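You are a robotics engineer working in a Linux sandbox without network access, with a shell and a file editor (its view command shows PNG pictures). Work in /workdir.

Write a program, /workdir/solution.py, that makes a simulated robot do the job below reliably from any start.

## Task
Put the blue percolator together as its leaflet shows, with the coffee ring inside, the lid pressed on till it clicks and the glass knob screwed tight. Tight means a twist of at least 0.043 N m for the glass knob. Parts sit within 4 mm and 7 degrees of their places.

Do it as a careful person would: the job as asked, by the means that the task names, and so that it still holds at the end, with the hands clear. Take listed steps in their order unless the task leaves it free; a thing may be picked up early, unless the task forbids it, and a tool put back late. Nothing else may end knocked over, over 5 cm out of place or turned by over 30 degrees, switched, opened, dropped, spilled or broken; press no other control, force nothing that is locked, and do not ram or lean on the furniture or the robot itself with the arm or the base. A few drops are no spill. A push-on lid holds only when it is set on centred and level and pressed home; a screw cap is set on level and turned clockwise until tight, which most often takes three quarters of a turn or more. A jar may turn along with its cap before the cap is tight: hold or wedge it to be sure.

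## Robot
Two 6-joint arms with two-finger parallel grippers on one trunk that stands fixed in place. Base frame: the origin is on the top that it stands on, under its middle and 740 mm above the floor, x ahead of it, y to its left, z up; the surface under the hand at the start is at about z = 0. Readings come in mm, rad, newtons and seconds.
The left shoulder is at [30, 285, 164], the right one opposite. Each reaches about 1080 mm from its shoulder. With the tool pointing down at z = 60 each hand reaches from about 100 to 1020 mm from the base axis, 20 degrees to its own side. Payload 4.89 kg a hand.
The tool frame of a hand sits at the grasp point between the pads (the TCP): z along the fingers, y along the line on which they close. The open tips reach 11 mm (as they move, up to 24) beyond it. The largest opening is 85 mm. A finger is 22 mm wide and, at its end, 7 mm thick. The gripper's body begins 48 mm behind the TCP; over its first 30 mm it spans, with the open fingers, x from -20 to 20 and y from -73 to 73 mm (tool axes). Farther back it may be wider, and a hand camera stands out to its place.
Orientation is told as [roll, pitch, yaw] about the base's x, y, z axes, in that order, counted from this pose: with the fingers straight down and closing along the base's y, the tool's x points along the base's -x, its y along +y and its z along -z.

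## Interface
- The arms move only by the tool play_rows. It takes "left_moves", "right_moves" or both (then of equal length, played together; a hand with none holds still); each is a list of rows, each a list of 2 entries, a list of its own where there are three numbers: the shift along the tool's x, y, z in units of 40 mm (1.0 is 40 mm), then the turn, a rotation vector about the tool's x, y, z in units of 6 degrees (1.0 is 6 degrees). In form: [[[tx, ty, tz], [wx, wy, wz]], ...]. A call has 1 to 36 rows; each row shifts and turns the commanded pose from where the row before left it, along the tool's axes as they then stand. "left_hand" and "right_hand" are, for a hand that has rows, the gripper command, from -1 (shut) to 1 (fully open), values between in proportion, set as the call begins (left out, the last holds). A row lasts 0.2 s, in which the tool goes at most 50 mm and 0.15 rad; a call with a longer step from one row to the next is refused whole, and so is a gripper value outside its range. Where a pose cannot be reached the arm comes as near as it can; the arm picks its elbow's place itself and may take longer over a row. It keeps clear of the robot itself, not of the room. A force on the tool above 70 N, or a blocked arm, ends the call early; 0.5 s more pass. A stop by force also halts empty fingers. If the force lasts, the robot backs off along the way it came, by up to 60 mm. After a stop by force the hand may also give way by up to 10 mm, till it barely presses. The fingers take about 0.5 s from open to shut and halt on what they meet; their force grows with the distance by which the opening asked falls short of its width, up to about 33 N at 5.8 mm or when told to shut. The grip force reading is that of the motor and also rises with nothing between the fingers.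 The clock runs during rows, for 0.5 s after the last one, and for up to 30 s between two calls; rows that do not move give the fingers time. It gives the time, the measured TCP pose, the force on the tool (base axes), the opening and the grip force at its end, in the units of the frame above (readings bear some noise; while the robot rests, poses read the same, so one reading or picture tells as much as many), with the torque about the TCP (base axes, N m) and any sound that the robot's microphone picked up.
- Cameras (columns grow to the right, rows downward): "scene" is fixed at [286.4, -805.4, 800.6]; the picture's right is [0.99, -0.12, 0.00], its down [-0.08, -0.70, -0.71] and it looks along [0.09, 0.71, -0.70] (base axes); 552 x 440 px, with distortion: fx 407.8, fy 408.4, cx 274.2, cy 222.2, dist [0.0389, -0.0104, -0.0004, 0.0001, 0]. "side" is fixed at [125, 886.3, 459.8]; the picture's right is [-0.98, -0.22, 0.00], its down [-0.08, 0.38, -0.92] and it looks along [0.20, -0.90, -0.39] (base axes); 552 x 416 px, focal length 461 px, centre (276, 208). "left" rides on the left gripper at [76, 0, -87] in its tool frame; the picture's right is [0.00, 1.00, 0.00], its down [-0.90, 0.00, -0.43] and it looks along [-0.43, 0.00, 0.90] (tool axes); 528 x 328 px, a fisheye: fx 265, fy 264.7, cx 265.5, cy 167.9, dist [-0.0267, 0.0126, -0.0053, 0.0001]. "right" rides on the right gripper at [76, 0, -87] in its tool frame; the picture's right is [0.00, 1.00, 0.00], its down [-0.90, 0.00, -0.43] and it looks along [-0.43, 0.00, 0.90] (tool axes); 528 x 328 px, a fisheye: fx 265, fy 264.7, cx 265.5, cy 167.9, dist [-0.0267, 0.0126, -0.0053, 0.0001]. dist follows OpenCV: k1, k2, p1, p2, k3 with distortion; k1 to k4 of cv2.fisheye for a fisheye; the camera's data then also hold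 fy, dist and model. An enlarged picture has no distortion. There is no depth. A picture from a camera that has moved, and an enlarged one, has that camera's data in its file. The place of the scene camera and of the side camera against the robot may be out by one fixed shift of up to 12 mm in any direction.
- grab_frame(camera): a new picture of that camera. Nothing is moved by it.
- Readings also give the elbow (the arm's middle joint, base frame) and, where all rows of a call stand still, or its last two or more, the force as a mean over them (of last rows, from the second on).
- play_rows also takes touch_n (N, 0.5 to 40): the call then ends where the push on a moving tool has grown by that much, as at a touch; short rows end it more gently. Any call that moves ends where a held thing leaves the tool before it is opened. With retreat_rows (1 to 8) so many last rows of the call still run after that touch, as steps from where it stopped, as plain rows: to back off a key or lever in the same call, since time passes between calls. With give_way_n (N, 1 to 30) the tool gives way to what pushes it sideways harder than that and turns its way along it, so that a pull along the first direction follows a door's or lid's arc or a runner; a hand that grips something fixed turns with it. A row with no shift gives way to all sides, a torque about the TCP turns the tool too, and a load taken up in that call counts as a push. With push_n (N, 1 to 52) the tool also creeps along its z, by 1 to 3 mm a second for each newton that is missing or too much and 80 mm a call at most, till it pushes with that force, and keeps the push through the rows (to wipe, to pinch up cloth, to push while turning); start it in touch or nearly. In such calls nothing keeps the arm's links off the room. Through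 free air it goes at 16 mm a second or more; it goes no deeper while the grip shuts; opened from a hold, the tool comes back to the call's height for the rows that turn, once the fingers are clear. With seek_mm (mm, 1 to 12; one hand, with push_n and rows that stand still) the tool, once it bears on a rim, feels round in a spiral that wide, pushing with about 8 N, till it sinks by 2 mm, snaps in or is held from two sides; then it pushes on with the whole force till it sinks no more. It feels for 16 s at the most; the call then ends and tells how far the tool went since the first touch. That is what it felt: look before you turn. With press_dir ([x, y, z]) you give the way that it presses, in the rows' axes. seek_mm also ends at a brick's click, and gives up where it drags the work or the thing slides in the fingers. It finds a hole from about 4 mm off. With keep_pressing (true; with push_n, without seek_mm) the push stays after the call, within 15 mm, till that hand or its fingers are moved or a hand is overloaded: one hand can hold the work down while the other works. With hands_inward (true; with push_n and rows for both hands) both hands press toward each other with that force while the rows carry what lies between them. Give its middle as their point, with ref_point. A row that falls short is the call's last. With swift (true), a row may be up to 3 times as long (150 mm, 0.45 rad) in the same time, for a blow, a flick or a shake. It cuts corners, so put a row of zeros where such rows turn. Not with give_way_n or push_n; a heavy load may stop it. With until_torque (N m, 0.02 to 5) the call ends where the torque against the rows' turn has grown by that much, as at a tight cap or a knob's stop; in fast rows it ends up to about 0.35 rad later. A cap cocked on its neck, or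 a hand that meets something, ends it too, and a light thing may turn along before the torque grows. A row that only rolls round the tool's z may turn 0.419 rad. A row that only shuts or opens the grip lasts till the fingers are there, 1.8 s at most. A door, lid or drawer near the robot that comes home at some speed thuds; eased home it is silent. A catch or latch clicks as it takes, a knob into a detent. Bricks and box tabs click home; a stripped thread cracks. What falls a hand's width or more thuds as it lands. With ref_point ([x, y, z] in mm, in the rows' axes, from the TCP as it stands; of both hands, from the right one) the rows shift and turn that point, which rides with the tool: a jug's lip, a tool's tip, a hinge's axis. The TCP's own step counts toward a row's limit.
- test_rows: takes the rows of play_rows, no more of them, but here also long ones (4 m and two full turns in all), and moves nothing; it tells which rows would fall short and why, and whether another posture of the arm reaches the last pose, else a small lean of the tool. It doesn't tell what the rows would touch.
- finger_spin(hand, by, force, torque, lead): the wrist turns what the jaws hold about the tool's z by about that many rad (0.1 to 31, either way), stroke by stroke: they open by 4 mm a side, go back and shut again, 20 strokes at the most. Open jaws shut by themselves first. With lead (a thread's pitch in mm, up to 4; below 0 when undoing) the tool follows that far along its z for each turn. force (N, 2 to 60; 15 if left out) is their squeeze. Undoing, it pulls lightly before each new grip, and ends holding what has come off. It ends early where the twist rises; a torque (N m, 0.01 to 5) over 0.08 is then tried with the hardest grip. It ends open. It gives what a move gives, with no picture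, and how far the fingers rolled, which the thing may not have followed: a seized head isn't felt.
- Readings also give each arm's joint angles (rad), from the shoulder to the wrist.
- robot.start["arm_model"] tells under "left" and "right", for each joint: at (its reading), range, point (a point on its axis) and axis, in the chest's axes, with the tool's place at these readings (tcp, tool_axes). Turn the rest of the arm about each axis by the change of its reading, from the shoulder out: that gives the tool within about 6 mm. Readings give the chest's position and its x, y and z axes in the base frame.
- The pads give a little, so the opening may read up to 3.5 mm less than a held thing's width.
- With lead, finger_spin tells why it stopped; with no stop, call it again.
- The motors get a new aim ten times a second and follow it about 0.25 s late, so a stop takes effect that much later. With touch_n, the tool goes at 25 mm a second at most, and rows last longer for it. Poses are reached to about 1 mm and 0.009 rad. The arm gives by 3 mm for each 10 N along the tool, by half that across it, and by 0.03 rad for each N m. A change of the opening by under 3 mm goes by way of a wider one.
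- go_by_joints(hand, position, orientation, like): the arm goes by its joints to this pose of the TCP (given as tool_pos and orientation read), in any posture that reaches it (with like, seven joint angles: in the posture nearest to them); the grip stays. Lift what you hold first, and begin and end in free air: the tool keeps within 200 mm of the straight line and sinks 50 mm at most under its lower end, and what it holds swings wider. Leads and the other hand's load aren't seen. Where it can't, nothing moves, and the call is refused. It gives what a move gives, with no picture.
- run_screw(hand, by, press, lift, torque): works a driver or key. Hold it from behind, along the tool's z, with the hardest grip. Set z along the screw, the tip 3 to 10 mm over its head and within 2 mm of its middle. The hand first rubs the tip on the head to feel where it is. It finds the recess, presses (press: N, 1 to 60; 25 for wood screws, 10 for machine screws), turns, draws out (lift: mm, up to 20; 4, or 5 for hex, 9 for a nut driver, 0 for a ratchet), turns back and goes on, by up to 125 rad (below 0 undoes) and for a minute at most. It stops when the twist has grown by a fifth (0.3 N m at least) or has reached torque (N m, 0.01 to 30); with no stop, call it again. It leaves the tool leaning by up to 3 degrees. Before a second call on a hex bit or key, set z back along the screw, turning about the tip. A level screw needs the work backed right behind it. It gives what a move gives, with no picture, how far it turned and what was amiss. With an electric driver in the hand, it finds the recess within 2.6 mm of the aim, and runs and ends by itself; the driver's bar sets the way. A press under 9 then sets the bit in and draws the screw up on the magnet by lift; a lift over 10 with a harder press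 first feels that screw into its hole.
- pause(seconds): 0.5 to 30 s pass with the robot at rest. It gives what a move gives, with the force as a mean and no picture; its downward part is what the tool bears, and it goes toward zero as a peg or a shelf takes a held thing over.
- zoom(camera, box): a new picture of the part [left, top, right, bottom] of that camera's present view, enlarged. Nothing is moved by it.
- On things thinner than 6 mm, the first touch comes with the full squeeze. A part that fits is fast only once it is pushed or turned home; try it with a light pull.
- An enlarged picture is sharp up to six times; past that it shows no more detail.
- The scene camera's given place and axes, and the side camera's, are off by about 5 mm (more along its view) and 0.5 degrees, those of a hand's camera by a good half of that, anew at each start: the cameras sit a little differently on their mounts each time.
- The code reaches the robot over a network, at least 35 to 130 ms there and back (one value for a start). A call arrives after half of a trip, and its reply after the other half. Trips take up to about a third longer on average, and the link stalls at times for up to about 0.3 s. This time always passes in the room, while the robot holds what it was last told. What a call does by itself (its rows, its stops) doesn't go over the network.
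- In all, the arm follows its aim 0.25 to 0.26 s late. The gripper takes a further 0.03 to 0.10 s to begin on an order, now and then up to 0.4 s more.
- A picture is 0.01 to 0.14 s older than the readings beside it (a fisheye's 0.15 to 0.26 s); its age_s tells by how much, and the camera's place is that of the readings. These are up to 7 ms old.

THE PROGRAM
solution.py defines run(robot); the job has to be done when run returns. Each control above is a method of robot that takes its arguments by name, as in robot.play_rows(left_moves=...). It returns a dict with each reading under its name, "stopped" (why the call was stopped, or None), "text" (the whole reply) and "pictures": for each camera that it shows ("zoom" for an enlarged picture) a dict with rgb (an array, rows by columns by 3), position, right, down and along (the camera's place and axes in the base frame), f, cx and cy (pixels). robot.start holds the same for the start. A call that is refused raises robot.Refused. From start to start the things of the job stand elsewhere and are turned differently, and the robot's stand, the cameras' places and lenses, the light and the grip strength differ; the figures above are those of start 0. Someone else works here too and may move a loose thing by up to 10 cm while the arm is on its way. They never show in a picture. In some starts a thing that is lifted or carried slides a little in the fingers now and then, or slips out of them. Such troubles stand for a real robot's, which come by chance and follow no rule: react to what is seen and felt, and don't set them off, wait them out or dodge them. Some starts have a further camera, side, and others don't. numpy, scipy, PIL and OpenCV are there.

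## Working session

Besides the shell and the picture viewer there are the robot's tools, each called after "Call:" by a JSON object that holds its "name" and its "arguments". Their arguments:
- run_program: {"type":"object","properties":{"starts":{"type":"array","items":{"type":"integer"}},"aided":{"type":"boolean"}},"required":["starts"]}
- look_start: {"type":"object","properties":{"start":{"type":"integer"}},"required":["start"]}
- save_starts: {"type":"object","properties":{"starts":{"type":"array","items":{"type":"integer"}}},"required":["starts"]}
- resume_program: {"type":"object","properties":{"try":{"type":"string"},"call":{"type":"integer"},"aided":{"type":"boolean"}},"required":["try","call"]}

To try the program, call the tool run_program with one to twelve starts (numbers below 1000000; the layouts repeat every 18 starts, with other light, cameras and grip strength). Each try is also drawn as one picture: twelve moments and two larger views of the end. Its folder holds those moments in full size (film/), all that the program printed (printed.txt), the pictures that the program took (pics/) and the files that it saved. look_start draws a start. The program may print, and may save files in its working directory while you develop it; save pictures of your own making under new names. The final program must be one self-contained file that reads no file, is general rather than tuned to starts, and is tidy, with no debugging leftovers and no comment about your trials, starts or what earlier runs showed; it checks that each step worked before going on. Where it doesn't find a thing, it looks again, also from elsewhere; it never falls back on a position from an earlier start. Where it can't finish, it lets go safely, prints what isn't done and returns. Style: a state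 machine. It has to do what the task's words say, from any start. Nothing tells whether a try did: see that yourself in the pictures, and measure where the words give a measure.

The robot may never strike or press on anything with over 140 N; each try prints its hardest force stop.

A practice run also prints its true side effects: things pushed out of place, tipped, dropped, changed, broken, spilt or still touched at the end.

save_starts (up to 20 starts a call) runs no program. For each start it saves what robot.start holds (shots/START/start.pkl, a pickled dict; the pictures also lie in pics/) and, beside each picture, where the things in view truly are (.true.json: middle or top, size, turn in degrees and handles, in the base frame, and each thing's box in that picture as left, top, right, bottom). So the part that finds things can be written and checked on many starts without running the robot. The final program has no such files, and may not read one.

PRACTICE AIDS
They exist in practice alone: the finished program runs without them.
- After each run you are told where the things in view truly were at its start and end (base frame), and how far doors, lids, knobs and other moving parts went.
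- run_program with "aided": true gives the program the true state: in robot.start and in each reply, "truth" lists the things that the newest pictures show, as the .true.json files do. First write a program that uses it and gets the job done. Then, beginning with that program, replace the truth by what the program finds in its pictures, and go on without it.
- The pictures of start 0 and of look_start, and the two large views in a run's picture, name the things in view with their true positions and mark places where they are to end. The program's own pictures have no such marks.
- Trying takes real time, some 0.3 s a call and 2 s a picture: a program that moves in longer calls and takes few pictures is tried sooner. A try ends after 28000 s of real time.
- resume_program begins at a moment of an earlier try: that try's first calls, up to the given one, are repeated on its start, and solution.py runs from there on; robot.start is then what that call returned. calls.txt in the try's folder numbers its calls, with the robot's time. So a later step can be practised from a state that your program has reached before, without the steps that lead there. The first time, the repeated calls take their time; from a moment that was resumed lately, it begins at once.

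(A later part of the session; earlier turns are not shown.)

```bash
cd /workdir && sed -n 1,300p src/60_job.py
```

```text
# ------------------------------------------------------------------ the job

SURVEY_STOPS = [[(430, 280), (380, 30), (150, 150)],
                [(330, 460), (480, 130), (260, 60), (230, 280)],
                [(470, 400), (300, 180), (120, 90)]]
CALIBRATION_STOPS = [(-2.4, (0, 0, 85)), (-1.2, (35, 50, 190)), (0.0, (0, -45, 95)),
                     (0.7, (-50, 0, 190)), (1.6, (10, 45, 90)), (2.5, (30, -50, 180))]
FAIR_FIT, CLEAR_FIT, SURE_FIT = 0.33, 0.44, 0.54  # how well a part's edges must agree with a picture's
MOST_SETBACKS = 10                                # for one part
CLEAR_HEIGHT = 260.0                              # of the TCP, over the finished percolator
ROD_TOP = STEM.seat + STEM.body.height
THREAD_DEPTH, THREAD_ANGLE = 6.0, 4 * np.pi
TWIST = 0.13                                      # N m: three times what counts as tight, to stand out from the noise


def shifts(*vectors):
    """Freedom for a fit: shifts along these vectors."""
    return [[*vector, 0, 0, 0] for vector in vectors]


def sliding(part, place, reach):
    """Freedom to slide on a level, and to swivel if the part lies on its side."""
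    x, y, z = place[:3, :3]
    swivel = z * reach / (part.body.height / 2 + 20)
    return shifts(reach * x, reach * y) + [[*np.cross(UP * part.body.height / 2, swivel), *swivel]] * int(abs(z[2]) < 0.9)


def tipping(angle):
    return [[0, 0, 0, angle, 0, 0], [0, 0, 0, 0, angle, 0]]


class Setback(Exception):
    """A step didn't work. Once the hand is clear the job goes on, in the state named by then if there is one."""

    def __init__(self, why, then=None):
        super().__init__(why)
        self.then = then


class Job:
    """The state machine. Each state is a method that returns the name of the next."""

    def __init__(self, robot):
        self.link = Link(robot)
        self.cell = Cell([Arm(self.link, "left"), Arm(self.link, "right")])
        self.places = self.cell.places
        self.stack = [POT]            # what is assembled
        self.spots = {}               # further places where a part may be
        self.arm = self.cell.arms[0]  # the arm at work
        self.pickup = None            # its pose for taking the next part
        self.homes = []               # the spots on the table where the hand has reached for that part
        self.fit_to_go = False        # whether it was taken upright from the table
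        self.held = None              # its pose in the tool frame, while it is held
        self.turned = 0.0             # how far the knob is turned on
        self.surveys = 0
        self.setbacks = []

    def run(self):
        state = "survey"
        while state != "end":
            try:
                state = getattr(self, state)()
            except (Setback, self.link.robot.Refused) as why:
                print(f"{self.part.name}, {state}: {why}")
                self.setbacks.append(why)
                state = {"give_up": "finish", "finish": "end"}.get(state, "recover" if len(self.setbacks) <= MOST_SETBACKS else "give_up")

    @property
    def part(self):
        """The part whose turn it is."""
        return LEAFLET_ORDER[min(len(self.stack), len(LEAFLET_ORDER) - 1)]

    @property
    def load(self):
        return None if self.held is None else (self.part.body, self.held)

    @property
    def percolator(self):
        """The pot and the parts in it or on it, the one at work included."""
        return [part for part, place in self.places.items() if part is POT or (place[2, 3] > 2 and not tumbled(place))]

    @property
    def landmark(self):
        """The part that shows best where the percolator stands."""
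        return LID if LID in self.percolator else POT

    @property
    def seat(self):
        return self.seat_of(self.part)

    def seat_of(self, part):
        """The pose in which a part belongs."""
        sunk = THREAD_DEPTH * np.clip(self.turned / THREAD_ANGLE, 0, 1) * (part is KNOB)
        return frame([*self.places[part.guide][:2, 3], part.seat - sunk])

    def top_of(self, parts):
        return max(self.places[part][2, 3] + part.body.height for part in parts)

    @property
    def gripping(self):
        return abs(self.arm.opening - self.part.width) < 3.5

    @property
    def foot_height(self):
        return (self.arm.pose @ self.held)[2, 3]

    # Moving.

    def check(self, stopped=None):
        if self.held is not None and not self.gripping:
            raise Setback("it slipped out of the fingers")
        if stopped:
            raise Setback(stopped)

    def travel(self, goal, opening=None, arm=None, then=()):
        """Go to a pose over the top of everything, if there is a way there and on through the poses in then."""
        arm = arm or self.arm
        path = self.cell.route(arm, goal, max(arm.opening, opening or 0), self.load if arm is self.arm else None)
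        if path is None or not arm.reaches(path, then):
            return False
        self.check(arm.follow(path, opening, rest=2))
        return True

    def park(self, arm):
        goal = self.cell.parking(arm)
        if np.linalg.norm(goal[:3, 3] - arm.aim[:3, 3]) > 20:
            self.travel(goal, arm=arm)

    def lower(self, distance, force=4.0, step=5.0):
        """Go straight down till the hand feels this force. Returns whether it did."""
        stopped = self.arm.move(shifted(self.arm.aim, -UP * distance), step, touch_n=force) if distance > 1 else None
        self.check()
        return stopped is not None

    def rise(self, distance):
        if distance > 0:
            self.check(self.arm.move(shifted(self.arm.aim, UP * distance), 15.0, rest=2))

    def close_on(self, pose):
        """Lower the open fingers round the part, down to this pose, and shut them on it."""
        if self.lower(self.arm.aim[2, 3] - pose[2, 3]) and self.arm.pose[2, 3] - pose[2, 3] > 3:
            raise Setback("the fingers didn't get round it")
        self.check(self.arm.settle(pose))
        self.arm.grip(0)
        if not self.gripping:
            raise Setback("the fingers didn't close on it")

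    def let_go(self, wider=14.0):
        """Open the fingers and lift the hand clear."""
        self.held = None
        self.arm.grip(self.arm.opening + (6.0 if self.arm.opening > 55 else wider))
        self.rise(CLEAR_HEIGHT - self.arm.aim[2, 3])

    def set_down(self):
        """Lower the held part till it rests, and let go."""
        self.lower(self.foot_height + 15)
        self.let_go()

    def over_middle(self, height, aside=0.0):
        """The tool's pose that holds the part upright at this height over its seat, or that far aside from the camera."""
        return frame([*self.seat[:2, 3], height], turn(UP * yaw_of(self.arm.aim))) @ frame([aside, 0, 0]) @ np.linalg.inv(self.held)

    def centre(self, height):
        self.check(self.arm.settle(self.over_middle(height), self.held[:3, 3]))

    def holding(self, spot, obstacles, tilt=0.0):
        """The tool's poses in which the held part rests on this spot, the roomiest and nearest first."""
        arm = self.arm
        poses = [self.part.resting(spot, way, tilt) @ np.linalg.inv(self.held) for way in np.radians(np.arange(0, 360, 15))]
        return sorted((pose for pose in poses if abs(arm.roll(pose)) < MOST_ROLL - 0.2),
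                      key=lambda pose: abs(arm.roll(pose) - arm.roll(arm.aim)) - min(12, room(arm, pose, self.part.width + 14, obstacles)))

    def carry_home(self):
        """Bring the held part over a free spot, upright if the hand can set it down so. Returns its place there, or None."""
        part, cell, obstacles = self.part, self.cell, self.cell.obstacles(self.arm)
        for tilt, spot in product(np.radians([0, *np.outer(part.tumbles[:1], [1, -1]).flat]), self.homes):
            for pose in self.holding(spot, obstacles, tilt):
                place = pose @ self.held
                if (room(self.arm, pose, part.width + 14, obstacles) > 3 and cell.is_free(part, place)
                        and (not tilt or cell.can_stand_up(part, place)) and self.travel(shifted(pose, UP * 25), then=[pose])):
                    return place
        return None

    # Looking.

    def peek(self, axes):
        """The pose with these axes in which the camera looks into the pot, past the fingers and what they hold."""
        camera = self.places[POT][:3, 3] + UP * POT.body.height - 300 * axes[:, 2]
        return frame(camera - axes @ self.arm.mount[:3, 3], axes)

    def in_the_way(self, part):
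        """What may hide the part, as (body, pose)."""
        places = {other: self.places[other] for other in self.percolator}
        if self.held is not None:
            places[self.part] = self.arm.pose @ self.held
        return [(other.body, place) for other, place in places.items() if other is not part]

    def close_up(self, part, place, margin):
        points = carried(place, part.body.skin[part.body.skin[:, 2] >= (130 if part is POT else 0)])
        return self.arm.close_up(np.concatenate([points + shift for shift in circle(margin, 4)]))

    def believed(self, pose, quality, least=CLEAR_FIT):
        """The pose of a fit, or None if its edges agree too little. Less is asked where the camera or the pose is in doubt."""
        return pose if quality >= least * (1.0 if self.arm.calibrated and not tumbled(pose) else 0.64) else None

    def match(self, view, part, place, freedom, least=CLEAR_FIT):
        """The part's pose near this place in the view, or None if the view doesn't show it there."""
        return view and self.believed(*view.fit(part.body, place, freedom, self.in_the_way(part)), least)

    def look(self, part, place, reach=10.0, least=CLEAR_FIT):
        """Look for the part close to this place. Returns the view, and its pose or None."""
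        view = self.close_up(part, place, reach + 3)
        return view, self.match(view, part, place, sliding(part, place, reach), least)

    def look_around(self, part, reach=10.0):
        """Look for the part where it was, then round about. Returns the view, and its pose or None."""
        last = self.places[part]
        view, place = self.look(part, last, reach)
        if place is None:
            wide = self.arm.picture()
            wide.pose = shifted(wide.pose, -UP * last[2, 3])
            spots = [spot for _, spot in likely_spots([wide], part, last[:2, 3], (170, 170))]
            for spot in [spot for spot in spots if part in self.percolator or self.cell.is_free(part, spot)][:3]:
                view, place = self.look(part, frame([*spot[:2, 3], last[2, 3]], last[:3, :3]))
                if place is not None:
                    break
        return view, place

    def look_any_way(self, part):
        """The pose that fits best among all in which the part can rest about its last place, or None."""
        last = self.places[part]
        spot = part.middle(last) * [1, 1, 0]
        poses = [last] + [part.resting(spot, way, tilt) for tilt in np.radians([0, *part.tumbles])
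                          for way in np.radians(np.arange(0, 360, 20) if np.sin(tilt) > 0.5 else [0])]
        view = self.arm.close_up(np.concatenate([carried(pose, part.body.skin) + shift for pose in poses for shift in circle(25, 4)]))
        if view is None:
            return None
        fits = [view.fit(part.body, pose, sliding(part, pose, 8 + part.body.height / 10), self.in_the_way(part)) for pose in poses]
        return self.believed(*max(fits, key=lambda fit: (self.believed(*fit) is not None, fit[1] + 0.03 * (fit is fits[0]))))

    def locate_percolator(self):
        """Update the places of all that is assembled. Returns the view."""
        view, place = self.look_around(self.landmark, 8.0)
        if place is None:
            raise Setback("the pot isn't where it was")
        shift = place[:3, 3] - self.places[self.landmark][:3, 3]
        for part in self.percolator:
            self.places[part] = shifted(self.places[part], shift)
        return view

    def measure_hold(self):
        """Update the part's pose in the fingers, where it may have slid or tipped."""
        part, place = self.part, self.arm.pose @ self.held
        freedom = shifts((0, 0, max(9, (part.body.height - part.tips) / 2)))
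        if part is not SPRING:  # too small to show how far off it is
            freedom += shifts((3, 0, 0), (0, 1.5, 0))
        if part is STEM:        # long enough for a slight tilt to matter
            freedom += [[-0.03 * part.tips, 0, 0, 0, 0.03, 0]]
        place = self.match(self.close_up(part, place, 9), part, place, freedom, FAIR_FIT)
        if place is None:
            raise Setback("it sits askew in the fingers", then="put_back")
        self.held = np.linalg.inv(self.arm.pose) @ place

    # Turning the knob.

    def wrist_range(self):
        """The angles of the wrist, in clockwise order, at which the hand has room over the knob."""
        obstacles = self.cell.obstacles(self.arm, [KNOB])

        def free(rolls):
            return list(takewhile(lambda roll: room(self.arm, self.over_seat(KNOB, roll), 60, obstacles) > 12, rolls))

        steps = np.arange(0.1, MOST_ROLL - 0.1, 0.1)
        return free(steps)[::-1] + [0.0] + free(-steps)

    def over_seat(self, part, roll):
        """The upright hand's pose for holding a part in its seat, at this angle of the wrist."""
        seat = self.seat_of(part)
        return part.grasp(seat, self.arm.heading(frame(seat[:3, 3], FINGERS_DOWN)) + roll, 0.0)

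    def take_in_seat(self, part, roll):
        """Shut the upright hand on a part where it sits."""
        above = UP * (self.top_of(self.percolator) - part.seat - part.tips + 10)
        if not self.travel(shifted(self.over_seat(part, roll), above), part.width + part.slack, then=[self.over_seat(part, roll)]):
            raise Setback("no way to it")
        self.locate_percolator()
        self.check(self.arm.settle(shifted(self.over_seat(part, roll), above)))
        self.close_on(self.over_seat(part, roll))

    def stroke(self, rolls):
        """Turn the knob through these angles, pressing so that the pot stays put. Returns whether its twist ended that."""
        arm, stopped = self.arm, None
        self.take_in_seat(KNOB, rolls[0])
        start, rolls = arm.roll(arm.pose), rolls[:1] * 3 + rolls
        for first in range(0, len(rolls), 18):
            path = [frame(arm.aim[:3, 3], self.over_seat(KNOB, roll)[:3, :3]) for roll in rolls[first:first + 18]]
            stopped = arm.follow(path, push_n=11, until_torque=TWIST)
            if stopped:
                break
        self.turned += start - arm.roll(arm.pose)
```

```bash
cd /workdir && sed -n 300,600p src/60_job.py
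```

```text
        self.turned += start - arm.roll(arm.pose)
        self.places[KNOB] = self.seat
        self.let_go(KNOB.slack)
        if stopped and "torque" not in stopped:
            raise Setback(stopped)
        return stopped is not None

    # States.

    def survey(self):
        """Look over the whole table with both hands and note where each loose part is likeliest."""
        if self.surveys == len(SURVEY_STOPS):
            self.setbacks.append(Setback("it isn't to be found where a hand can take it"))
            return "give_up"
        stops, views = SURVEY_STOPS[self.surveys], []
        self.surveys += 1
        for arm in self.cell.arms:
            other = self.cell.other(arm)
            if POT in self.places:
                self.park(other)
            else:
                self.travel(frame([430, other.sign * 286, 400], FINGERS_DOWN), arm=other)
            camera_down = hand_axes(0, np.arctan2(-arm.mount[0, 2], arm.mount[2, 2]))
            for x, y in stops:
                if self.travel(frame([x, arm.sign * y, 460] - camera_down @ arm.mount[:3, 3], camera_down), 85, arm):
                    views.append(arm.picture())
        sought = [part for part in LEAFLET_ORDER if part not in self.stack or len(self.stack) == 1]
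        self.spots = {part: likely_spots(views, part, fallen=bool(self.homes)) if views else [] for part in sought}
        for part in sought:
            self.places.pop(part, None)
        for _, part, spot in sorted(((score, part, spot) for part in sought for score, spot in self.spots[part]), key=lambda s: -s[0]):
            if part not in self.places and self.cell.is_free(part, spot):
                self.places[part] = with_handle(views, spot) if part is POT else spot
        return "choose"

    def choose(self):
        """Choose the arm and its pose for taking the part, and bring the hand over it."""
        part = self.part
        if POT not in self.places or part not in self.places:
            return "survey"
        ways = self.cell.grasps(part, self.places[part], self.arm)
        failed = list(islice(ways, 0 if tumbled(self.places[part]) else len(self.setbacks)))
        for arm, pose in chain(ways, failed):
            self.arm, self.pickup = arm, pose
            self.park(self.cell.other(arm))
            if not arm.calibrated:
                return "calibrate"
            hover = shifted(pose, UP * max(90.0, 225 - pose[2, 3]))
            if self.travel(hover, 85, then=arm.line(hover, pose, 40.0)):
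                return "find"
        return "look_elsewhere"

    def calibrate(self):
        """Find how the hand's camera sits on its mount, by views of the percolator's rim from all round."""
        arm, landmark, views, middles = self.arm, self.landmark, [], []
        radius, height = landmark.marks[0]
        for roll, spot in CALIBRATION_STOPS:
            middle = self.places[landmark][:3, 3] + UP * height
            turns = [hand_axes(arm.heading(frame(middle, FINGERS_DOWN)) + roll + more) for more in (0, 0.35, -0.35)]
            if any(self.travel(frame(middle - axes @ np.multiply(spot, [side, side, 1]), axes), 85) for axes in turns for side in (1, -1)):
                views.append(self.locate_percolator())
                middles.append(self.places[landmark][:3, 3] + UP * height)
        if len(views) < 4:
            raise Setback("too few views of the rim", then="survey")
        correction, misfit = camera_correction(views, middles, radius)
        if misfit > 0.4:
            raise Setback("the views of the rim don't agree")
        arm.correction, arm.calibrated = correction, True
        self.locate_percolator()
        return "choose"

    def find(self):
        """From above, see that the part is there, or where it has gone. Once handled, it may also have tumbled."""
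        part, last = self.part, self.places[self.part]
        place = self.look_any_way(part) if self.homes and part.tumbles and part not in self.percolator else self.look_around(part)[1]
        if place is None:
            return "look_elsewhere"
        self.pickup, self.places[part] = place @ np.linalg.inv(last) @ self.pickup, place
        if place[:3, 2] @ last[:3, 2] < 0.9:
            raise Setback("it has tumbled" if tumbled(place) else "it stands upright after all", then="choose")
        return "approach" if np.linalg.norm(place[:3, 3] - last[:3, 3]) < 8 and place[:3, 2] @ last[:3, 2] > 0.99 else "choose"

    def look_elsewhere(self):
        """Try the part's next likeliest place, or survey anew."""
        part = self.part
        tried = self.places.pop(part)
        self.spots[part] = [(score, spot) for score, spot in self.spots.get(part, [])[:4] if score > 0.2
                            and np.linalg.norm(spot[:3, 3] - tried[:3, 3]) > 30 and self.cell.is_free(part, spot)]
        if not self.spots[part]:
            return "survey"
        self.places[part] = self.spots[part].pop(0)[1]
        return "choose"

    def approach(self):
        """Bring the fingertips just over the part and line them up by a close look."""
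        part, arm = self.part, self.arm
        above = UP * (part.body.height - part.tips + 15)
        arm.grip(part.width + part.slack)
        self.check(arm.move(shifted(self.pickup, above), 5.0, rest=2, touch_n=8.0))
        _, place = self.look(part, self.places[part], 5.0)
        if place is None:
            raise Setback("it isn't where it was", then="choose")
        self.pickup, self.places[part] = place @ np.linalg.inv(self.places[part]) @ self.pickup, place
        self.check(arm.settle(shifted(self.pickup, above)))
        return "grasp"

    def grasp(self):
        """Take the part and lift it."""
        part, arm = self.part, self.arm
        on_table = part not in self.percolator
        if on_table:
            self.homes.insert(0, part.middle(self.places[part]) * [1, 1, 0])
        self.close_on(self.pickup)
        place = self.places.pop(part)
        self.held, self.fit_to_go = part.pinched(np.linalg.inv(arm.pose) @ place), on_table and not tumbled(place)
        self.surveys, self.turned = 0, 0.0
        self.link.clicked &= part is KNOB
        self.rise(25)
        return "carry" if self.fit_to_go else "put_back"

    def carry(self):
        """Carry the part to where the camera sees the percolator past it, and measure where the part is to go."""
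        part, arm = self.part, self.arm
        obstacles = self.cell.obstacles(arm, [STEM, SPRING, RING, SPREADER, LID])
        poses = [pose for pose in self.holding(self.seat[:3, 3] + UP * part.drop, obstacles)
                 if room(arm, self.peek(pose[:3, :3]), part.width, obstacles, self.load) > 10]
        if not any(self.travel(self.peek(pose[:3, :3]), then=[shifted(pose, UP * 120), pose]) for pose in poses[:8]):
            raise Setback("no way to the pot", then="put_back")
        view = self.locate_percolator()
        if part.guide is not self.landmark:
            place = self.match(view, part.guide, self.places[part.guide], shifts((3, 0, 0), (0, 3, 0)), FAIR_FIT)
            if place is None:
                raise Setback(f"the {part.guide.name} doesn't show in the pot")
            self.places[part.guide] = place
        return "align"

    def align(self):
        """Measure the part in the fingers, and hold it upright and centred just over its way in."""
        arm, entry = self.arm, self.top_of(self.stack)
        high = self.over_middle(entry + 35, self.part.aside)
        beside = frame([*high[:2, 3], max(arm.aim[2, 3] - 40, high[2, 3])], high[:3, :3])
        self.check(arm.follow(arm.line(arm.aim, beside) + arm.line(beside, high, 20.0), rest=2))
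        self.measure_hold()
        if self.look(self.landmark, self.places[self.landmark], 2.0, FAIR_FIT)[1] is None:
            raise Setback("the pot isn't where it was", then="carry")
        self.centre(entry + 8)
        return "insert"

    def insert(self):
        """Lower the part by touch, to its seat or to where it slides on alone, and let it go."""
        part = self.part
        touched = self.lower(self.foot_height - part.seat - (part.drop or 14))
        if not touched and not part.drop:
            if part.guide is POT:  # no rod keeps it centred on its way down
                self.centre(self.foot_height)
            touched = self.lower(28, 2.5, 1.5)
        if touched and part.guide is POT and 3.5 < self.foot_height - part.seat < 12:
            self.arm.follow([], rest=3, push_n=20, seek_mm=4, press_dir=(-UP @ self.arm.pose[:3, :3]).tolist())
            self.check()
        short = self.foot_height - part.seat
        if not (short < 50 if part.drop else touched and abs(short) < 6):
            raise Setback(f"it stopped {short:.0f} mm from its seat")
        if part is LID:
            return "press"
        self.rise(5 if touched and part.drop else 0)
        self.places[part] = self.seat
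        self.let_go()
        return "verify"

    def verify(self):
        """See that the part sits where the leaflet shows it, if need be from further sides."""
        part, arm = self.part, self.arm
        fastened = self.turned > 0 or (part is LID and self.link.clicked)
        least = CLEAR_FIT if fastened else SURE_FIT
        arm.grip(85)
        view, place = self.look(part, self.seat, 4.0, least)
        heading = arm.heading(frame(self.seat[:3, 3], FINGERS_DOWN))
        for roll in (0.8, -0.8):
            if place is None and self.travel(shifted(self.peek(hand_axes(heading + roll)), -UP * 70)):
                view, place = self.look(part, self.seat, 8.0, least)
        if place is None:
            self.places.pop(part, None)
            place = self.match(view, part, shifted(self.seat, UP * 3), sliding(part, self.seat, 10) + tipping(0.09), SURE_FIT)
            if place is None:
                raise Setback("it doesn't show in its seat", then="survey")
            self.places[part] = place
            raise Setback("it sits askew", then="choose")
        off_centre, self.places[part] = np.linalg.norm(place[:3, 3] - self.seat[:3, 3]), place
        if off_centre > (2.0 if part is STEM else 3.0) and not (part.drop or fastened):
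            raise Setback("it sits off centre", then="choose")
        return {LID: "press", KNOB: "screw"}.get(part, "advance")

    def press(self):
        """Press the lid home by its collar till it clicks."""
        part, arm = self.part, self.arm
        if self.held is None:
            self.take_in_seat(LID, arm.roll(arm.aim))
        for force, lift in ((20.0, 0), (32.0, 4), (32.0, 0)):
            self.lower(20, force, 1.0)
            self.rise(0.3 * arm.read("ft_force")[2])
            if self.link.clicked:
                self.places[LID] = self.seat_of(LID)
                self.let_go()
                return "advance" if part is LID else "screw"
            self.rise(lift)
        if part is LID and self.held is None:
            self.held = LID.pinched(np.linalg.inv(arm.pose) @ self.places.pop(LID))
        raise Setback("the lid didn't click", then="put_back" if part is LID else "press")

    def screw(self):
        """Turn the knob clockwise in strokes till it is tight, and try that with a fresh grip."""
        rolls, tight = self.wrist_range(), False
        while self.link.clicked and not tight and self.turned < 2.5 * THREAD_ANGLE:
            tight = self.stroke(rolls) and self.stroke(list(np.linspace(rolls[0], rolls[0] - 0.6, 19)))
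        if not self.link.clicked:
            raise Setback("the lid popped up", then="press")
        return "advance" if tight and self.turned > 0.7 * THREAD_ANGLE else "unscrew"

    def unscrew(self):
        """Turn a knob that binds, or won't take, off its thread again."""
        rolls = self.wrist_range()[::-1]
        self.turned = min(self.turned, THREAD_ANGLE)
        while self.turned > -0.5:
            if self.stroke(rolls[:int(10 * self.turned) + 10]):
                self.setbacks.append(Setback("it turns neither on nor off"))
                return "give_up"
        self.turned = 0.0
        raise Setback("it didn't go tight on its thread", then="choose")

    def advance(self):
        """Count the part as done."""
        self.stack.append(self.part)
        self.setbacks, self.homes, self.surveys = [], [], 0
        return "finish" if KNOB in self.stack else "choose"

    def put_back(self):
        """Set the part down on the table, to take it anew."""
        place = self.carry_home()
        if place is None:
            raise Setback("no way to put it back")
        self.places[self.part] = place
        self.set_down()
        if tumbled(place):
            raise Setback("it still lies on its side")
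        return "choose"

    def recover(self):
        """Lift the hand clear, with the part if it still holds it, and take up the job where it now stands."""
        arm, part, then = self.arm, self.part, getattr(self.setbacks[-1], "then", None)
        for each in self.cell.arms:
            each.aim = each.pose
        if self.held is not None and self.gripping:
            self.rise(SAFE_HEIGHT + 5 - self.foot_height)
            return then or ("carry" if self.fit_to_go and len(self.setbacks) % 2 else "put_back")
        if self.held is not None:
            over_pot = np.hypot(*((arm.pose @ self.held) - self.seat)[:2, 3]) < POT.body.radius
            self.places.update({part: self.seat} if over_pot else {})
            then = None
        self.let_go(8.0)
        return then or ("verify" if part in self.percolator else "choose")

    def give_up(self):
        """Say what isn't done, and stand what is held on the table."""
        print(f"Not done: {', '.join(part.name for part in LEAFLET_ORDER if part not in self.stack)}. "
              f"The {self.part.name}: {self.setbacks[-1]}.")
        if self.held is not None and self.gripping:
            self.carry_home()
            self.set_down()
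        return "finish"

    def finish(self):
        """Leave the hands open and clear."""
        self.let_go()
        self.rise(CLEAR_HEIGHT + 70 - self.arm.aim[2, 3])
        return "end"


def run(robot):
    Job(robot).run()
```

```bash
cd /workdir && cat src/20_view.py src/25_sight.py; cat dev/e_tip.py; cat dev/hooks.py; cat dev/sub.py
```

```text
# ---------------------------------------------------------------- pictures

def camera_pose(picture):
    axes = np.array([picture["right"], picture["down"], picture["along"]], float).T
    return frame(picture["position"], Rotation.from_matrix(axes).as_matrix())


def smooth(image, blur):
    return cv2.GaussianBlur(image, (0, 0), blur)


def edge_field(tones, blur):
    """For each pixel, how clear an edge it lies on (0 to 1) times the doubled direction across it."""
    tones = smooth(tones, blur)
    x, y = cv2.Scharr(tones, cv2.CV_32F, 1, 0) * blur / 32, cv2.Scharr(tones, cv2.CV_32F, 0, 1) * blur / 32
    power = (x * x + y * y).sum(-1)
    scale = 0.5 * power + smooth(power, 2 * blur) + 1e-3
    return np.dstack([(x * x - y * y).sum(-1) / scale, 2 * (x * y).sum(-1) / scale]).astype(np.float32)


def sample(image, pixels):
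    pixels = np.asarray(pixels, np.float32)
    flat = pixels.reshape(-1, pixels.shape[-2], 2)
    return cv2.remap(image, flat, None, cv2.INTER_LINEAR).reshape(*pixels.shape[:-1], *image.shape[2:])


class View:
    """A picture of a hand's camera, with the camera's place and what the hand itself covers."""

    def __init__(self, picture, correction=np.eye(4), tool=None, opening=85.0):
        self.lens, self.tool, self.opening = picture, tool, opening
        self.given = camera_pose(picture)
        self.pose = self.given @ correction
        self.size = np.array(picture["rgb"].shape[1::-1])
        self.fields = {}

    def project(self, points):
        x, y, z = np.moveaxis((np.asarray(points, float) - self.pose[:3, 3]) @ self.pose[:3, :3], -1, 0)
        lens = self.lens
        if lens.get("model") == "fisheye":
            side = np.hypot(x, y) + 1e-9
            angle = np.minimum(np.arctan2(side, z), 1.4)
            scale = angle * np.polyval([*lens["dist"][::-1], 1.0], angle ** 2) / side
        else:
            scale = 1 / np.maximum(z, 1.0)
        return np.stack([lens["cx"] + lens["f"] * x * scale, lens["cy"] + lens.get("fy", lens["f"]) * y * scale], -1)

    @cached_property
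    def tones(self):
        """Brightness, redness and yellowness, on a scale where shade changes the first alone."""
        red, green, blue = np.log(self.lens["rgb"].astype(np.float32) + 12).transpose(2, 0, 1)
        return np.dstack([(red + green + blue) / 3, 2 * (red - green), 1.5 * (green - blue)])

    @cached_property
    def clear(self):
        """1 where the picture shows something else than the hand."""
        mask = np.ones(self.size[::-1], np.float32)
        mask[:2] = mask[-2:] = mask[:, :2] = mask[:, -2:] = 0
        for block in carried(self.tool, hand_blocks(self.opening)[:11]):
            cv2.fillConvexPoly(mask, cv2.convexHull(np.clip(self.project(block), -9999, 9999).astype(np.int32)), 0)
        margin = 2 * int(self.lens["f"] / 130) + 1
        return cv2.erode(mask, np.ones((margin, margin), np.uint8))

    def field(self, blur):
        blur = 1.5 ** np.clip(np.round(np.log(blur) / np.log(1.5)), 0, 6)
        if blur not in self.fields:
            self.fields[blur] = edge_field(self.tones, blur) * self.clear[..., None]
        return self.fields[blur]

    def eye(self, pose):
        return carried(np.linalg.inv(pose), self.pose[:3, 3])

    def edges(self, body, pose, others=()):
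        """The body's edge points that this picture would show, with their doubled directions in it."""
        points, ways = body.edges(self.eye(pose))
        placed = carried(pose, points)
        pixels = self.project(placed)
        shown = sample(self.clear, pixels) > 0.5
        for other, where in others:
            shown &= ~other.hides(carried(np.linalg.inv(where), placed), self.eye(where))
        x, y = unit(self.project(carried(pose, points + 0.1 * ways)) - pixels).T
        return points[shown], np.stack([y * y - x * x, -2 * x * y], -1)[shown]

    def fit(self, body, pose, freedom, others=(), rivals=8, doubt=0.05):
        """Move the body within freedom (rows of a shift and a turn, in its own frame) till its edges lie on the picture's.

        The search goes from coarse to fine, keeps some rivals at each stage and doubts far moves.
        Returns the best pose and how well its edges agree, from 0 to about 1."""
        freedom = np.array(freedom, float)
        side = 4 if len(freedom) < 3 else 3 if len(freedom) < 4 else 2
        lattice = np.stack(np.meshgrid(*[np.arange(-side, side + 1)] * len(freedom)), -1).reshape(-1, len(freedom))
        pixels_per_mm = self.lens["f"] / np.linalg.norm(self.eye(pose) - UP * body.height / 2)
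        best, nodes, step = pose, lattice, 1 / side
        while True:
            points, across = self.edges(body, best, others)
            if len(points) < 20:
                return best, 0.0
            stride = step * np.linalg.norm(freedom[0, :3]) * pixels_per_mm
            moves = step * nodes @ freedom
            axes, places = pose[:3, :3] @ turn(moves[:, 3:]), carried(pose, moves[:, :3])
            pixels = self.project(points @ axes.transpose(0, 2, 1) + places[:, None])
            scores = (sample(self.field(max(0.6 * stride, 0.22 * pixels_per_mm)), pixels) * across).sum((1, 2)) / len(points)
            order = np.argsort(doubt * ((step * nodes) ** 2).sum(1) - scores)
            best = frame(places[order[0]], axes[order[0]])
            if stride <= 0.4:
                return best, scores[order[0]]
            nodes, step = np.unique(np.concatenate(2 * nodes[order[:rivals], None] + lattice), axis=0), step / 2
# ------------------------------------------------------------ finding parts

MAP_PITCH = 2.0
TABLE_MIDDLE, TABLE_REACH = np.array([250.0, 0.0]), np.array([400.0, 700.0])


def table_grid(middle, reach, pitch=MAP_PITCH):
    xs, ys = (at + np.arange(-half, half, pitch) for at, half in zip(middle, reach))
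    return np.stack(np.meshgrid(xs, ys), -1).astype(np.float32)


def at_height(grid, z):
    return np.dstack([grid, np.full(grid.shape[:2], z)])


def table_tones(view):
    pixels = view.project(at_height(table_grid(TABLE_MIDDLE, (260, 480), 12), 0))
    shown = sample(view.clear, pixels) > 0.5
    return np.median(sample(view.tones, pixels)[shown] if shown.sum() > 50 else view.tones[view.clear > 0], axis=0)


def band(inner, outer):
    """Kernels over a ring on the map: its mean, and the two that weigh edges which run along it."""
    reach = int(outer / MAP_PITCH) + 2
    x, y = np.meshgrid(*[np.arange(-reach, reach + 1, dtype=np.float32) * MAP_PITCH] * 2)
    radius = np.hypot(x, y) + 1e-6
    weight = np.clip(np.minimum(radius - inner, outer - radius) / MAP_PITCH + 0.5, 0, 1)
    weight /= weight.sum()
    return weight, weight * (x * x - y * y) / radius ** 2, weight * 2 * x * y / radius ** 2


def strip(angle, offset):
    """The kernel of the mean over a narrow strip on the map, this far beside the line through its middle."""
    x, y = np.meshgrid(*[np.arange(-70, 71, MAP_PITCH)] * 2)
    inside = (abs(x * np.cos(angle) + y * np.sin(angle)) < 65) & (abs(y * np.cos(angle) - x * np.sin(angle) - offset) < 5)
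    return inside / np.float32(inside.sum())


def bareness(tint, field):
    """How much each spot looks like the bare table: of its colour, and without edges."""
    return np.exp(-0.5 * (smooth(tint, 1.0) ** 2).sum(-1) / 0.17 ** 2) * np.clip(1 - np.linalg.norm(field, axis=-1), 0, 1)


def rod_likeness(view, grid):
    """For each spot of the grid, how much the view looks like the stem's rod lying there on the bare table."""
    pixels = view.project(at_height(grid, 20))
    tones, clear = sample(view.tones, pixels), sample(view.clear, pixels)
    field = edge_field(tones - smooth(tones, 2.5), 0.8) * clear[..., None]
    bare, best = bareness((tones - table_tones(view))[..., 1:], field) * clear, np.float32(0)
    for angle in np.radians(np.arange(0, 180, 7.5)):
        along = cv2.filter2D(field @ np.float32([-np.cos(2 * angle), -np.sin(2 * angle)]), -1, strip(angle, 0))
        best = np.maximum(best, along * np.minimum(*(cv2.filter2D(bare, -1, strip(angle, offset)) for offset in (18, -18))))
    return best.astype(np.float32)


def likeness(view, part, grid):
    """For each spot of the grid, how much the view looks like the part standing there on the bare table."""
    coarse = cv2.resize(grid, None, fx=0.25, fy=0.25, interpolation=cv2.INTER_AREA)
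    roundness = 0.0
    for radius, z in part.marks[::-1]:
        pixels = cv2.resize(view.project(at_height(coarse, z)).astype(np.float32), grid.shape[1::-1])
        tones, clear = sample(view.tones, pixels), sample(view.clear, pixels)
        field = edge_field(tones, 0.8) * clear[..., None]
        kernels = band(radius - 1.2, radius + 1.2)[1:]
        roundness += sum(cv2.filter2D(field[..., k], -1, kernels[k]) for k in (0, 1)) / len(part.marks)
    tint = (tones - table_tones(view))[..., 1:]
    off_colour = np.linalg.norm(cv2.filter2D(tint, -1, band(-9, 0.85 * radius)[0]) - part.tint, axis=-1)
    coloured = np.exp(-0.5 * (off_colour / (0.08 + 0.25 * np.hypot(*part.tint))) ** 2)
    alone = cv2.filter2D(bareness(tint, field) * clear, -1, band(radius + 6, radius + 20)[0])
    return (np.maximum(roundness, 0) * (0.3 + 0.7 * coloured) * (0.15 + 0.85 * alone)).astype(np.float32)


def likely_spots(views, part, middle=TABLE_MIDDLE, reach=TABLE_REACH, fallen=False):
    """The likeliest places of the part as (score, pose), best first, by the two views that agree best."""
    grid = table_grid(middle, reach)
    maps = [np.maximum(likeness(view, part, grid), rod_likeness(view, grid) if fallen and part is STEM else 0) for view in views]
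    maps = [smooth(cv2.dilate(scores, np.ones((5, 5), np.uint8)), 1.0) for scores in maps]
    scores, spots = np.sort(maps, 0)[-2:].mean(0), []
    while len(spots) < 12 and scores.max() > 0.08:
        spot = grid[np.unravel_index(scores.argmax(), scores.shape)]
        spots.append((scores.max(), frame([*spot, 0.0])))
        scores[np.linalg.norm(grid - spot, axis=-1) < part.body.radius + 10] = 0
    return spots


def with_handle(views, place):
    """The pot's pose, turned so that its handle and spout lie where the views show a narrow blue stripe."""
    stripe = np.array([(x, 0, 121) for x in range(64, 102, 4)] + [(-x, 0, 140) for x in range(58, 72, 4)])
    poses = [frame(place[:3, 3], turn(UP * yaw)) for yaw in np.radians(np.arange(0, 360, 3))]
    votes = np.zeros(len(poses))
    for view in views:
        blue = smooth((view.tones[..., 2] < table_tones(view)[2] - 0.45) * view.clear, 1.0)
        on, left, right = (sample(blue, view.project([carried(pose, stripe + [0, y, 0]) for pose in poses])) for y in (0, 17, -17))
        votes += (on - np.maximum(left, right)).clip(0).mean(1)
    return poses[votes.argmax()]


def rim_rays(view, middle, radius):
    """Rays, in the camera's frame, to where a blue rim meets the table behind it."""
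    radii = radius + np.arange(-4, 4, 0.1)
    outward = circle(1.0, 120)
    pixels = view.project(middle + outward[:, None] * radii[:, None])
    red, _, blue = view.lens["rgb"].astype(np.float32).transpose(2, 0, 1)
    warmth = sample(smooth(red - blue, 1.0), pixels)
    slope = warmth[:, 4:] - warmth[:, :-4]
    near_peak = abs(np.arange(slope.shape[1]) - slope.argmax(1)[:, None]) < 8
    weight = (np.maximum(slope - 0.5 * slope.max(1, keepdims=True), 0) + 1e-9) * near_peak
    points = middle + outward * (weight @ radii[2:-2] / weight.sum(1))[:, None]
    sharp = (slope.max(1) > 0.4 * np.median(slope.max(1))) & (sample(view.clear, pixels).min(1) > 0.5)
    return carried(np.linalg.inv(view.pose), points[sharp])


def camera_correction(views, middles, radius):
    """How the camera really sits on its mount, from views of one rim; also the rim's mean misfit."""
    rays = [rim_rays(view, middle, radius) for view, middle in zip(views, middles)]
    x, y, height = np.mean(middles, 0)

    def misfit(guess):
        gaps = [guess[:3] / 30, guess[3:6] * 5, [guess[8] - radius]]
        for view, bundle in zip(views, rays):
            camera = view.given @ frame(guess[:3], turn(guess[3:6]))
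            ways = bundle @ camera[:3, :3].T
            hits = camera[:2, 3] + ways[:, :2] * (height - camera[2, 3]) / ways[:, 2:]
            gaps.append(np.linalg.norm(hits - guess[6:8], axis=1) - guess[8])
        return np.concatenate(gaps)

    best = least_squares(misfit, [0] * 6 + [x, y, radius], loss="soft_l1", f_scale=0.15, x_scale=[1] * 3 + [0.005] * 3 + [1] * 3)
    return frame(best.x[:3], turn(best.x[3:6])), np.median(abs(best.fun))
_todo=[STEM,STEM,SPRING,SPRING,SPRING,KNOB,KNOB,KNOB]
_slant=slant
def slant(a,b): return np.pi-_slant(a,b) if _S.get('flip') and tumbled(b) else _slant(a,b)
def before(j,state):
    if state=='survey' and not _S.get('began'): return
    if state=='choose' and not _S.get('began'):
        _S['began']=1; LEAFLET_ORDER[:]=[POT,_todo[0]]; _S['n']=0
    if state=='give_up':
        print('GIVE UP',j.part.name,j.setbacks[-1],_T[_NAMES[j.part.name]]['centre'],_T[_NAMES[j.part.name]]['tilt'])
        if j.held is not None: j.set_down()
        _todo[:]=[p for p in _todo if p is not j.part]
        if not _todo: return 'end'
        LEAFLET_ORDER[:]=[POT,_todo[0]]; j.setbacks=[]; j.homes=[]; j.surveys=0; _S['n']=0; return 'choose'
    if state=='put_back' and _S.pop('flip',0):
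        ob=j.cell.obstacles(j.arm)
        for pose in j.holding(j.homes[0],ob,np.pi):
            if room(j.arm,pose,50,ob)>3 and j.travel(shifted(pose,UP*25),then=[pose]):
                j.set_down(); j.arm.picture(); t=_T[_NAMES[j.part.name]]; print('flipped',t['centre'],t['tilt']); return 'choose'
    if state=='carry':
        arm,part=j.arm,j.part; rng=np.random.default_rng(int(j.link.reading['t']*10))
        arm.picture(); t=_T[_NAMES[part.name]]
        if _S['n']: print('  holds',part.name,'true tilt',t['tilt'],'after',len(j.setbacks),'setbacks')
        j.setbacks=[]
        if not _todo or _todo[0] is not part:
            j.put_back(); _S['n']=0
            if not _todo: return 'end'
            LEAFLET_ORDER[:]=[POT,_todo[0]]; j.homes=[]; return 'choose'
        _todo.pop(0); _S['n']+=1; ob=j.cell.obstacles(arm)
        for _ in range(300):
            spot=np.array([rng.uniform(200,450),rng.uniform(-300,300),0]); tilt=np.radians({STEM:75,SPRING:55,KNOB:62}[part]); up={STEM:10,SPRING:25,KNOB:rng.uniform(15,130)}[part]
            place=shifted(part.resting(spot,rng.uniform(0,6.3),-tilt*rng.choice([-1,1])),UP*up); pose=place@np.linalg.inv(j.held)
            if j.cell.is_free(STEM,place) and abs(arm.roll(pose))<2.5 and room(arm,pose,60,ob)>20 and j.travel(pose): break
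        j.held=None; arm.grip(part.width+40); arm.follow([],rest=20); j.let_go(); arm.picture(); t=_T[_NAMES[part.name]]
        print(part.name,'tipped',spot.round(),'->',t['centre'],'tilt',t['tilt'],'' if _NAMES[part.name] in _S['fresh'] else 'STALE')
        _S['flip']=part is KNOB and len(_todo)==1
        j.setbacks.append(Setback('slip')); return 'choose'

# ---- development hooks (never part of the final program)
import pickle, time, traceback, builtins, base64
_NAMES={'pot':'enamel percolator pot','pump stem':'pump stem','spring':'basket spring','basket':'coffee basket','coffee ring':'coffee filter ring','spreader plate':'spreader plate','lid':'percolator lid','glass knob':'glass knob'}
_T={}; _REC=[]; _SNAP={}; _S=dict(state='',calls=0,pics=0); _LOG=[]
def log(*a): _LOG.append(' '.join(str(x) for x in a))
def print(*a): log('!!',*a); builtins.print(f"#{_S['calls']}",*a)
def _true(name):
    t=_T.get(_NAMES[name])
    if t is None: return None
    c=np.array(t['centre'],float)
    if name=='pot': y=np.radians(t['yaw']); c[:2]-=13.5*np.array([np.cos(y),np.sin(y)])
    c[2]=t['foot_top_z'][0]; return c
_call=Link.call
def _hook_call(self,name,**a):
    r=_call(self,name,**a); _S['calls']+=1
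    if r.get('pictures'):
        for p in r['pictures'].values(): _S['pics']+=1; p['call']=_S['calls']
        if 'truth' in r:
            _S['fresh']={t['name'] for t in r['truth']}
            for t in r['truth']: _T[t['name']]=t
    if name=='test_rows':
        if 'fall short' in r['text']: log('   test_rows:',r['text'][:120].replace('\n',' '))
    elif name!='play_rows' and r.get('heard'): log('   heard',name,r['heard'])
    elif name=='play_rows' and (r['stopped'] or r.get('heard') or 'touch_n' in a or 'push_n' in a):
        s='left' if 'left_moves' in a else 'right'
        log(f"   #{_S['calls']} p={np.round(r[s+'_tool_pos'],1).tolist()} F={r[s+'_ft_force']} Tz={r[s+'_torque'][2]} w={r[s+'_gripper_width']} {re.sub('the force on the tool changed by as much.*','TOUCH',str(r['stopped']).replace('stopped in row','row'))[:110]} {r.get('heard','')}")
    return r
Link.call=_hook_call
def _hook_match(self,view,part,place,freedom,least=CLEAR_FIT):
    if view is None: log('   no view'); return None
    others=self.in_the_way(part)
    pose,q=view.fit(part.body,place,freedom,others)
    t=_true(part.name) if _NAMES[part.name] in _S.get('fresh',()) else None
    hand=self.held is not None and part is self.part
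    tt=_T.get(_NAMES[part.name],{}).get('tilt')
    log(f"   #{_S['calls']} fit {part.name}{' in hand' if hand else ''} q={q:.2f}{'' if self.believed(pose,q,least) is not None else ' NO'} moved={np.round(pose[:3,3]-place[:3,3],1).tolist()} tilt={np.degrees(tilt_of(pose)):.1f}"+('' if t is None else f" err={np.round(pose[:3,3]-t,1).tolist()} true tilt {tt}"))
    _REC.append(dict(call=view.lens['call'],state=_S['state'],part=part.name,hand=hand,cam=view.pose,tool=view.tool,opening=view.opening,place=place,freedom=freedom,pose=pose,q=q,least=least,truth=t,tilt=tt,side=self.arm.side,
        thing=_T.get(_NAMES[part.name]),others=[([p.name for p in LEAFLET_ORDER if p.body is b][0],w) for b,w in others]))
    return self.believed(pose,q,least)
Job.match=_hook_match
_cc=camera_correction
def camera_correction(*a):
    c,m=_cc(*a); log('   correction',c[:3,3].round(2),np.degrees(turn_vector(c[:3,:3])).round(2),'misfit',round(m,3)); return c,m
def _snapshot(j):
    d={k:v for k,v in j.__dict__.items() if k not in ('link','cell','places','stack','spots','arm','setbacks','views')}
    arms=[{k:({kk:vv for kk,vv in v.items() if kk!='rgb'} if k=='lens' else v) for k,v in a.__dict__.items() if k!='link'} for a in j.cell.arms]
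    return pickle.dumps(dict(d=d,arms=arms,places={p.name:w for p,w in j.places.items()},stack=len(j.stack),spots={p.name:w for p,w in j.spots.items()},
        arm=j.cell.arms.index(j.arm),setbacks=[(str(s),getattr(s,'then',None)) for s in j.setbacks],edge=j.cell.far_edge,clicked=j.link.clicked,
        reading={k:v for k,v in j.link.reading.items() if k not in ('pictures','truth')}))
def _restore(robot,blob):
    z=pickle.loads(blob); by={p.name:p for p in LEAFLET_ORDER}
    j=object.__new__(Job); j.__dict__.update(z['d']); j.link=Link(robot); j.link.clicked=z['clicked']
    j.link.reading={**z['reading'],**j.link.reading}
    arms=[]
    for d in z['arms']:
        a=object.__new__(Arm); a.__dict__.update(d); a.link=j.link; a.lens['rgb']=np.zeros((328,528,3),np.uint8); arms.append(a)
    j.cell=Cell(arms); j.cell.far_edge=z['edge']; j.places=j.cell.places; j.places.update({by[n]:w for n,w in z['places'].items()})
    j.stack=LEAFLET_ORDER[:z['stack']]; j.spots={by[n]:w for n,w in z['spots'].items()}; j.arm=arms[z['arm']]; j.setbacks=[Setback(*s) for s in z['setbacks']]
    return j
def _wrap(name):
    f=getattr(Job,name)
    def g(self):
        if _S.get('jump'): return _S.pop('jump')
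        _S['state']=name; t0=time.process_time()
        _SNAP[_S['calls']]=(name,_snapshot(self))
        log(f"#{_S['calls']} t={self.link.reading['t']:.0f} {name} {self.part.name}")
        if 'before' in globals():
            n=before(self,name)
            if n: return n
        n=f(self)
        if name=='survey':
            for p in LEAFLET_ORDER:
                if p in self.spots:
                    w=self.places.get(p); t=_true(p.name)
                    log('   ',p.name,None if w is None else w[:2,3].round(),[round(float(s),2) for s,_ in self.spots.get(p,[])[:3]],'' if t is None else f"true {t.round()} tilt {_T[_NAMES[p.name]]['tilt']}", (round(np.degrees(np.arctan2(w[1,0],w[0,0]))),_T.get(_NAMES['pot'],{}).get('yaw')) if p is POT and w is not None else '')
        if name=='choose' and n=='find': log(f"    {self.arm.side} lean {np.degrees(np.arcsin(self.pickup[2,0])):.0f} roll {self.arm.roll(self.pickup):.1f}")
        if name=='screw': log('    turned',round(self.turned,2))
        if time.process_time()-t0>8: log('    cpu',round(time.process_time()-t0))
        return n
    setattr(Job,name,g)
for _n in STATES: _wrap(_n)
def run(robot):
    for t in robot.start.get('truth',[]): _T[t['name']]=t
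    t0=time.time()
    try:
        if RESUME:
            _S['calls'],_S['jump'],blob=pickle.loads(base64.b64decode(RESUME)); _restore(robot,blob).run()
        else: Job(robot).run()
    except Exception: print(traceback.format_exc())
    builtins.print('sounds',' '.join(re.findall('snap|pop|thud|crack',' '.join(_LOG))),'calls',_S['calls'],'pics',_S['pics'],'real',round(time.time()-t0))
    pickle.dump(_REC,open('rec.pkl','wb')); pickle.dump(_SNAP,open('snap.pkl','wb')); open('log.txt','w').write('\n'.join(_LOG)+'\n')
_fit=View.fit
def _hook_any(self,part):
    fits=[]
    def f(v,body,pose,freedom,others=(),**k):
        r=_fit(v,body,pose,freedom,others,**k); fits.append((v,pose,*r)); return r
    View.fit=f
    try: place=_any(self,part)
    finally: View.fit=_fit
    t=_T.get(_NAMES[part.name],{}); best={}
    for v,p0,p,q in fits: k=round(np.degrees(tilt_of(p))); best[k]=max(best.get(k,0),round(float(q),2))
    log(f"   #{_S['calls']} any {part.name} {best} ->",None if place is None else (part.middle(place).round(1).tolist(),round(np.degrees(tilt_of(place))),round(np.degrees(yaw_of(place)))),'true',t.get('centre'),t.get('tilt'),t.get('yaw'))
    if fits:
        v=fits[0][0]
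        _REC.append(dict(call=v.lens['call'],state='any',part=part.name,hand=False,cam=v.pose,tool=v.tool,opening=v.opening,place=fits[0][1],pose=place,thing=t,side=self.arm.side,others=[([p.name for p in _ALL if p.body is b][0],w) for b,w in self.in_the_way(part)]))
    return place
_ALL=list(LEAFLET_ORDER); _any=Job.look_any_way; Job.look_any_way=_hook_any
def sub(f,old,new,n=1):
    f={'J':'src/60_job.py','A':'src/30_arm.py','C':'src/40_cell.py','V':'src/20_view.py','S':'src/25_sight.py','P':'src/15_parts.py','G':'src/10_geom.py','H':'dev/hooks.py'}.get(f,f)
    s=open(f).read()
    if isinstance(old,tuple): i=s.index(old[0]); old=s[i:s.index(old[1],i)]
    assert s.count(old)>=1,(f,old); assert n!=1 or s.count(old)==1,(f,old,s.count(old)); open(f,'w').write(s.replace(old,new))
```

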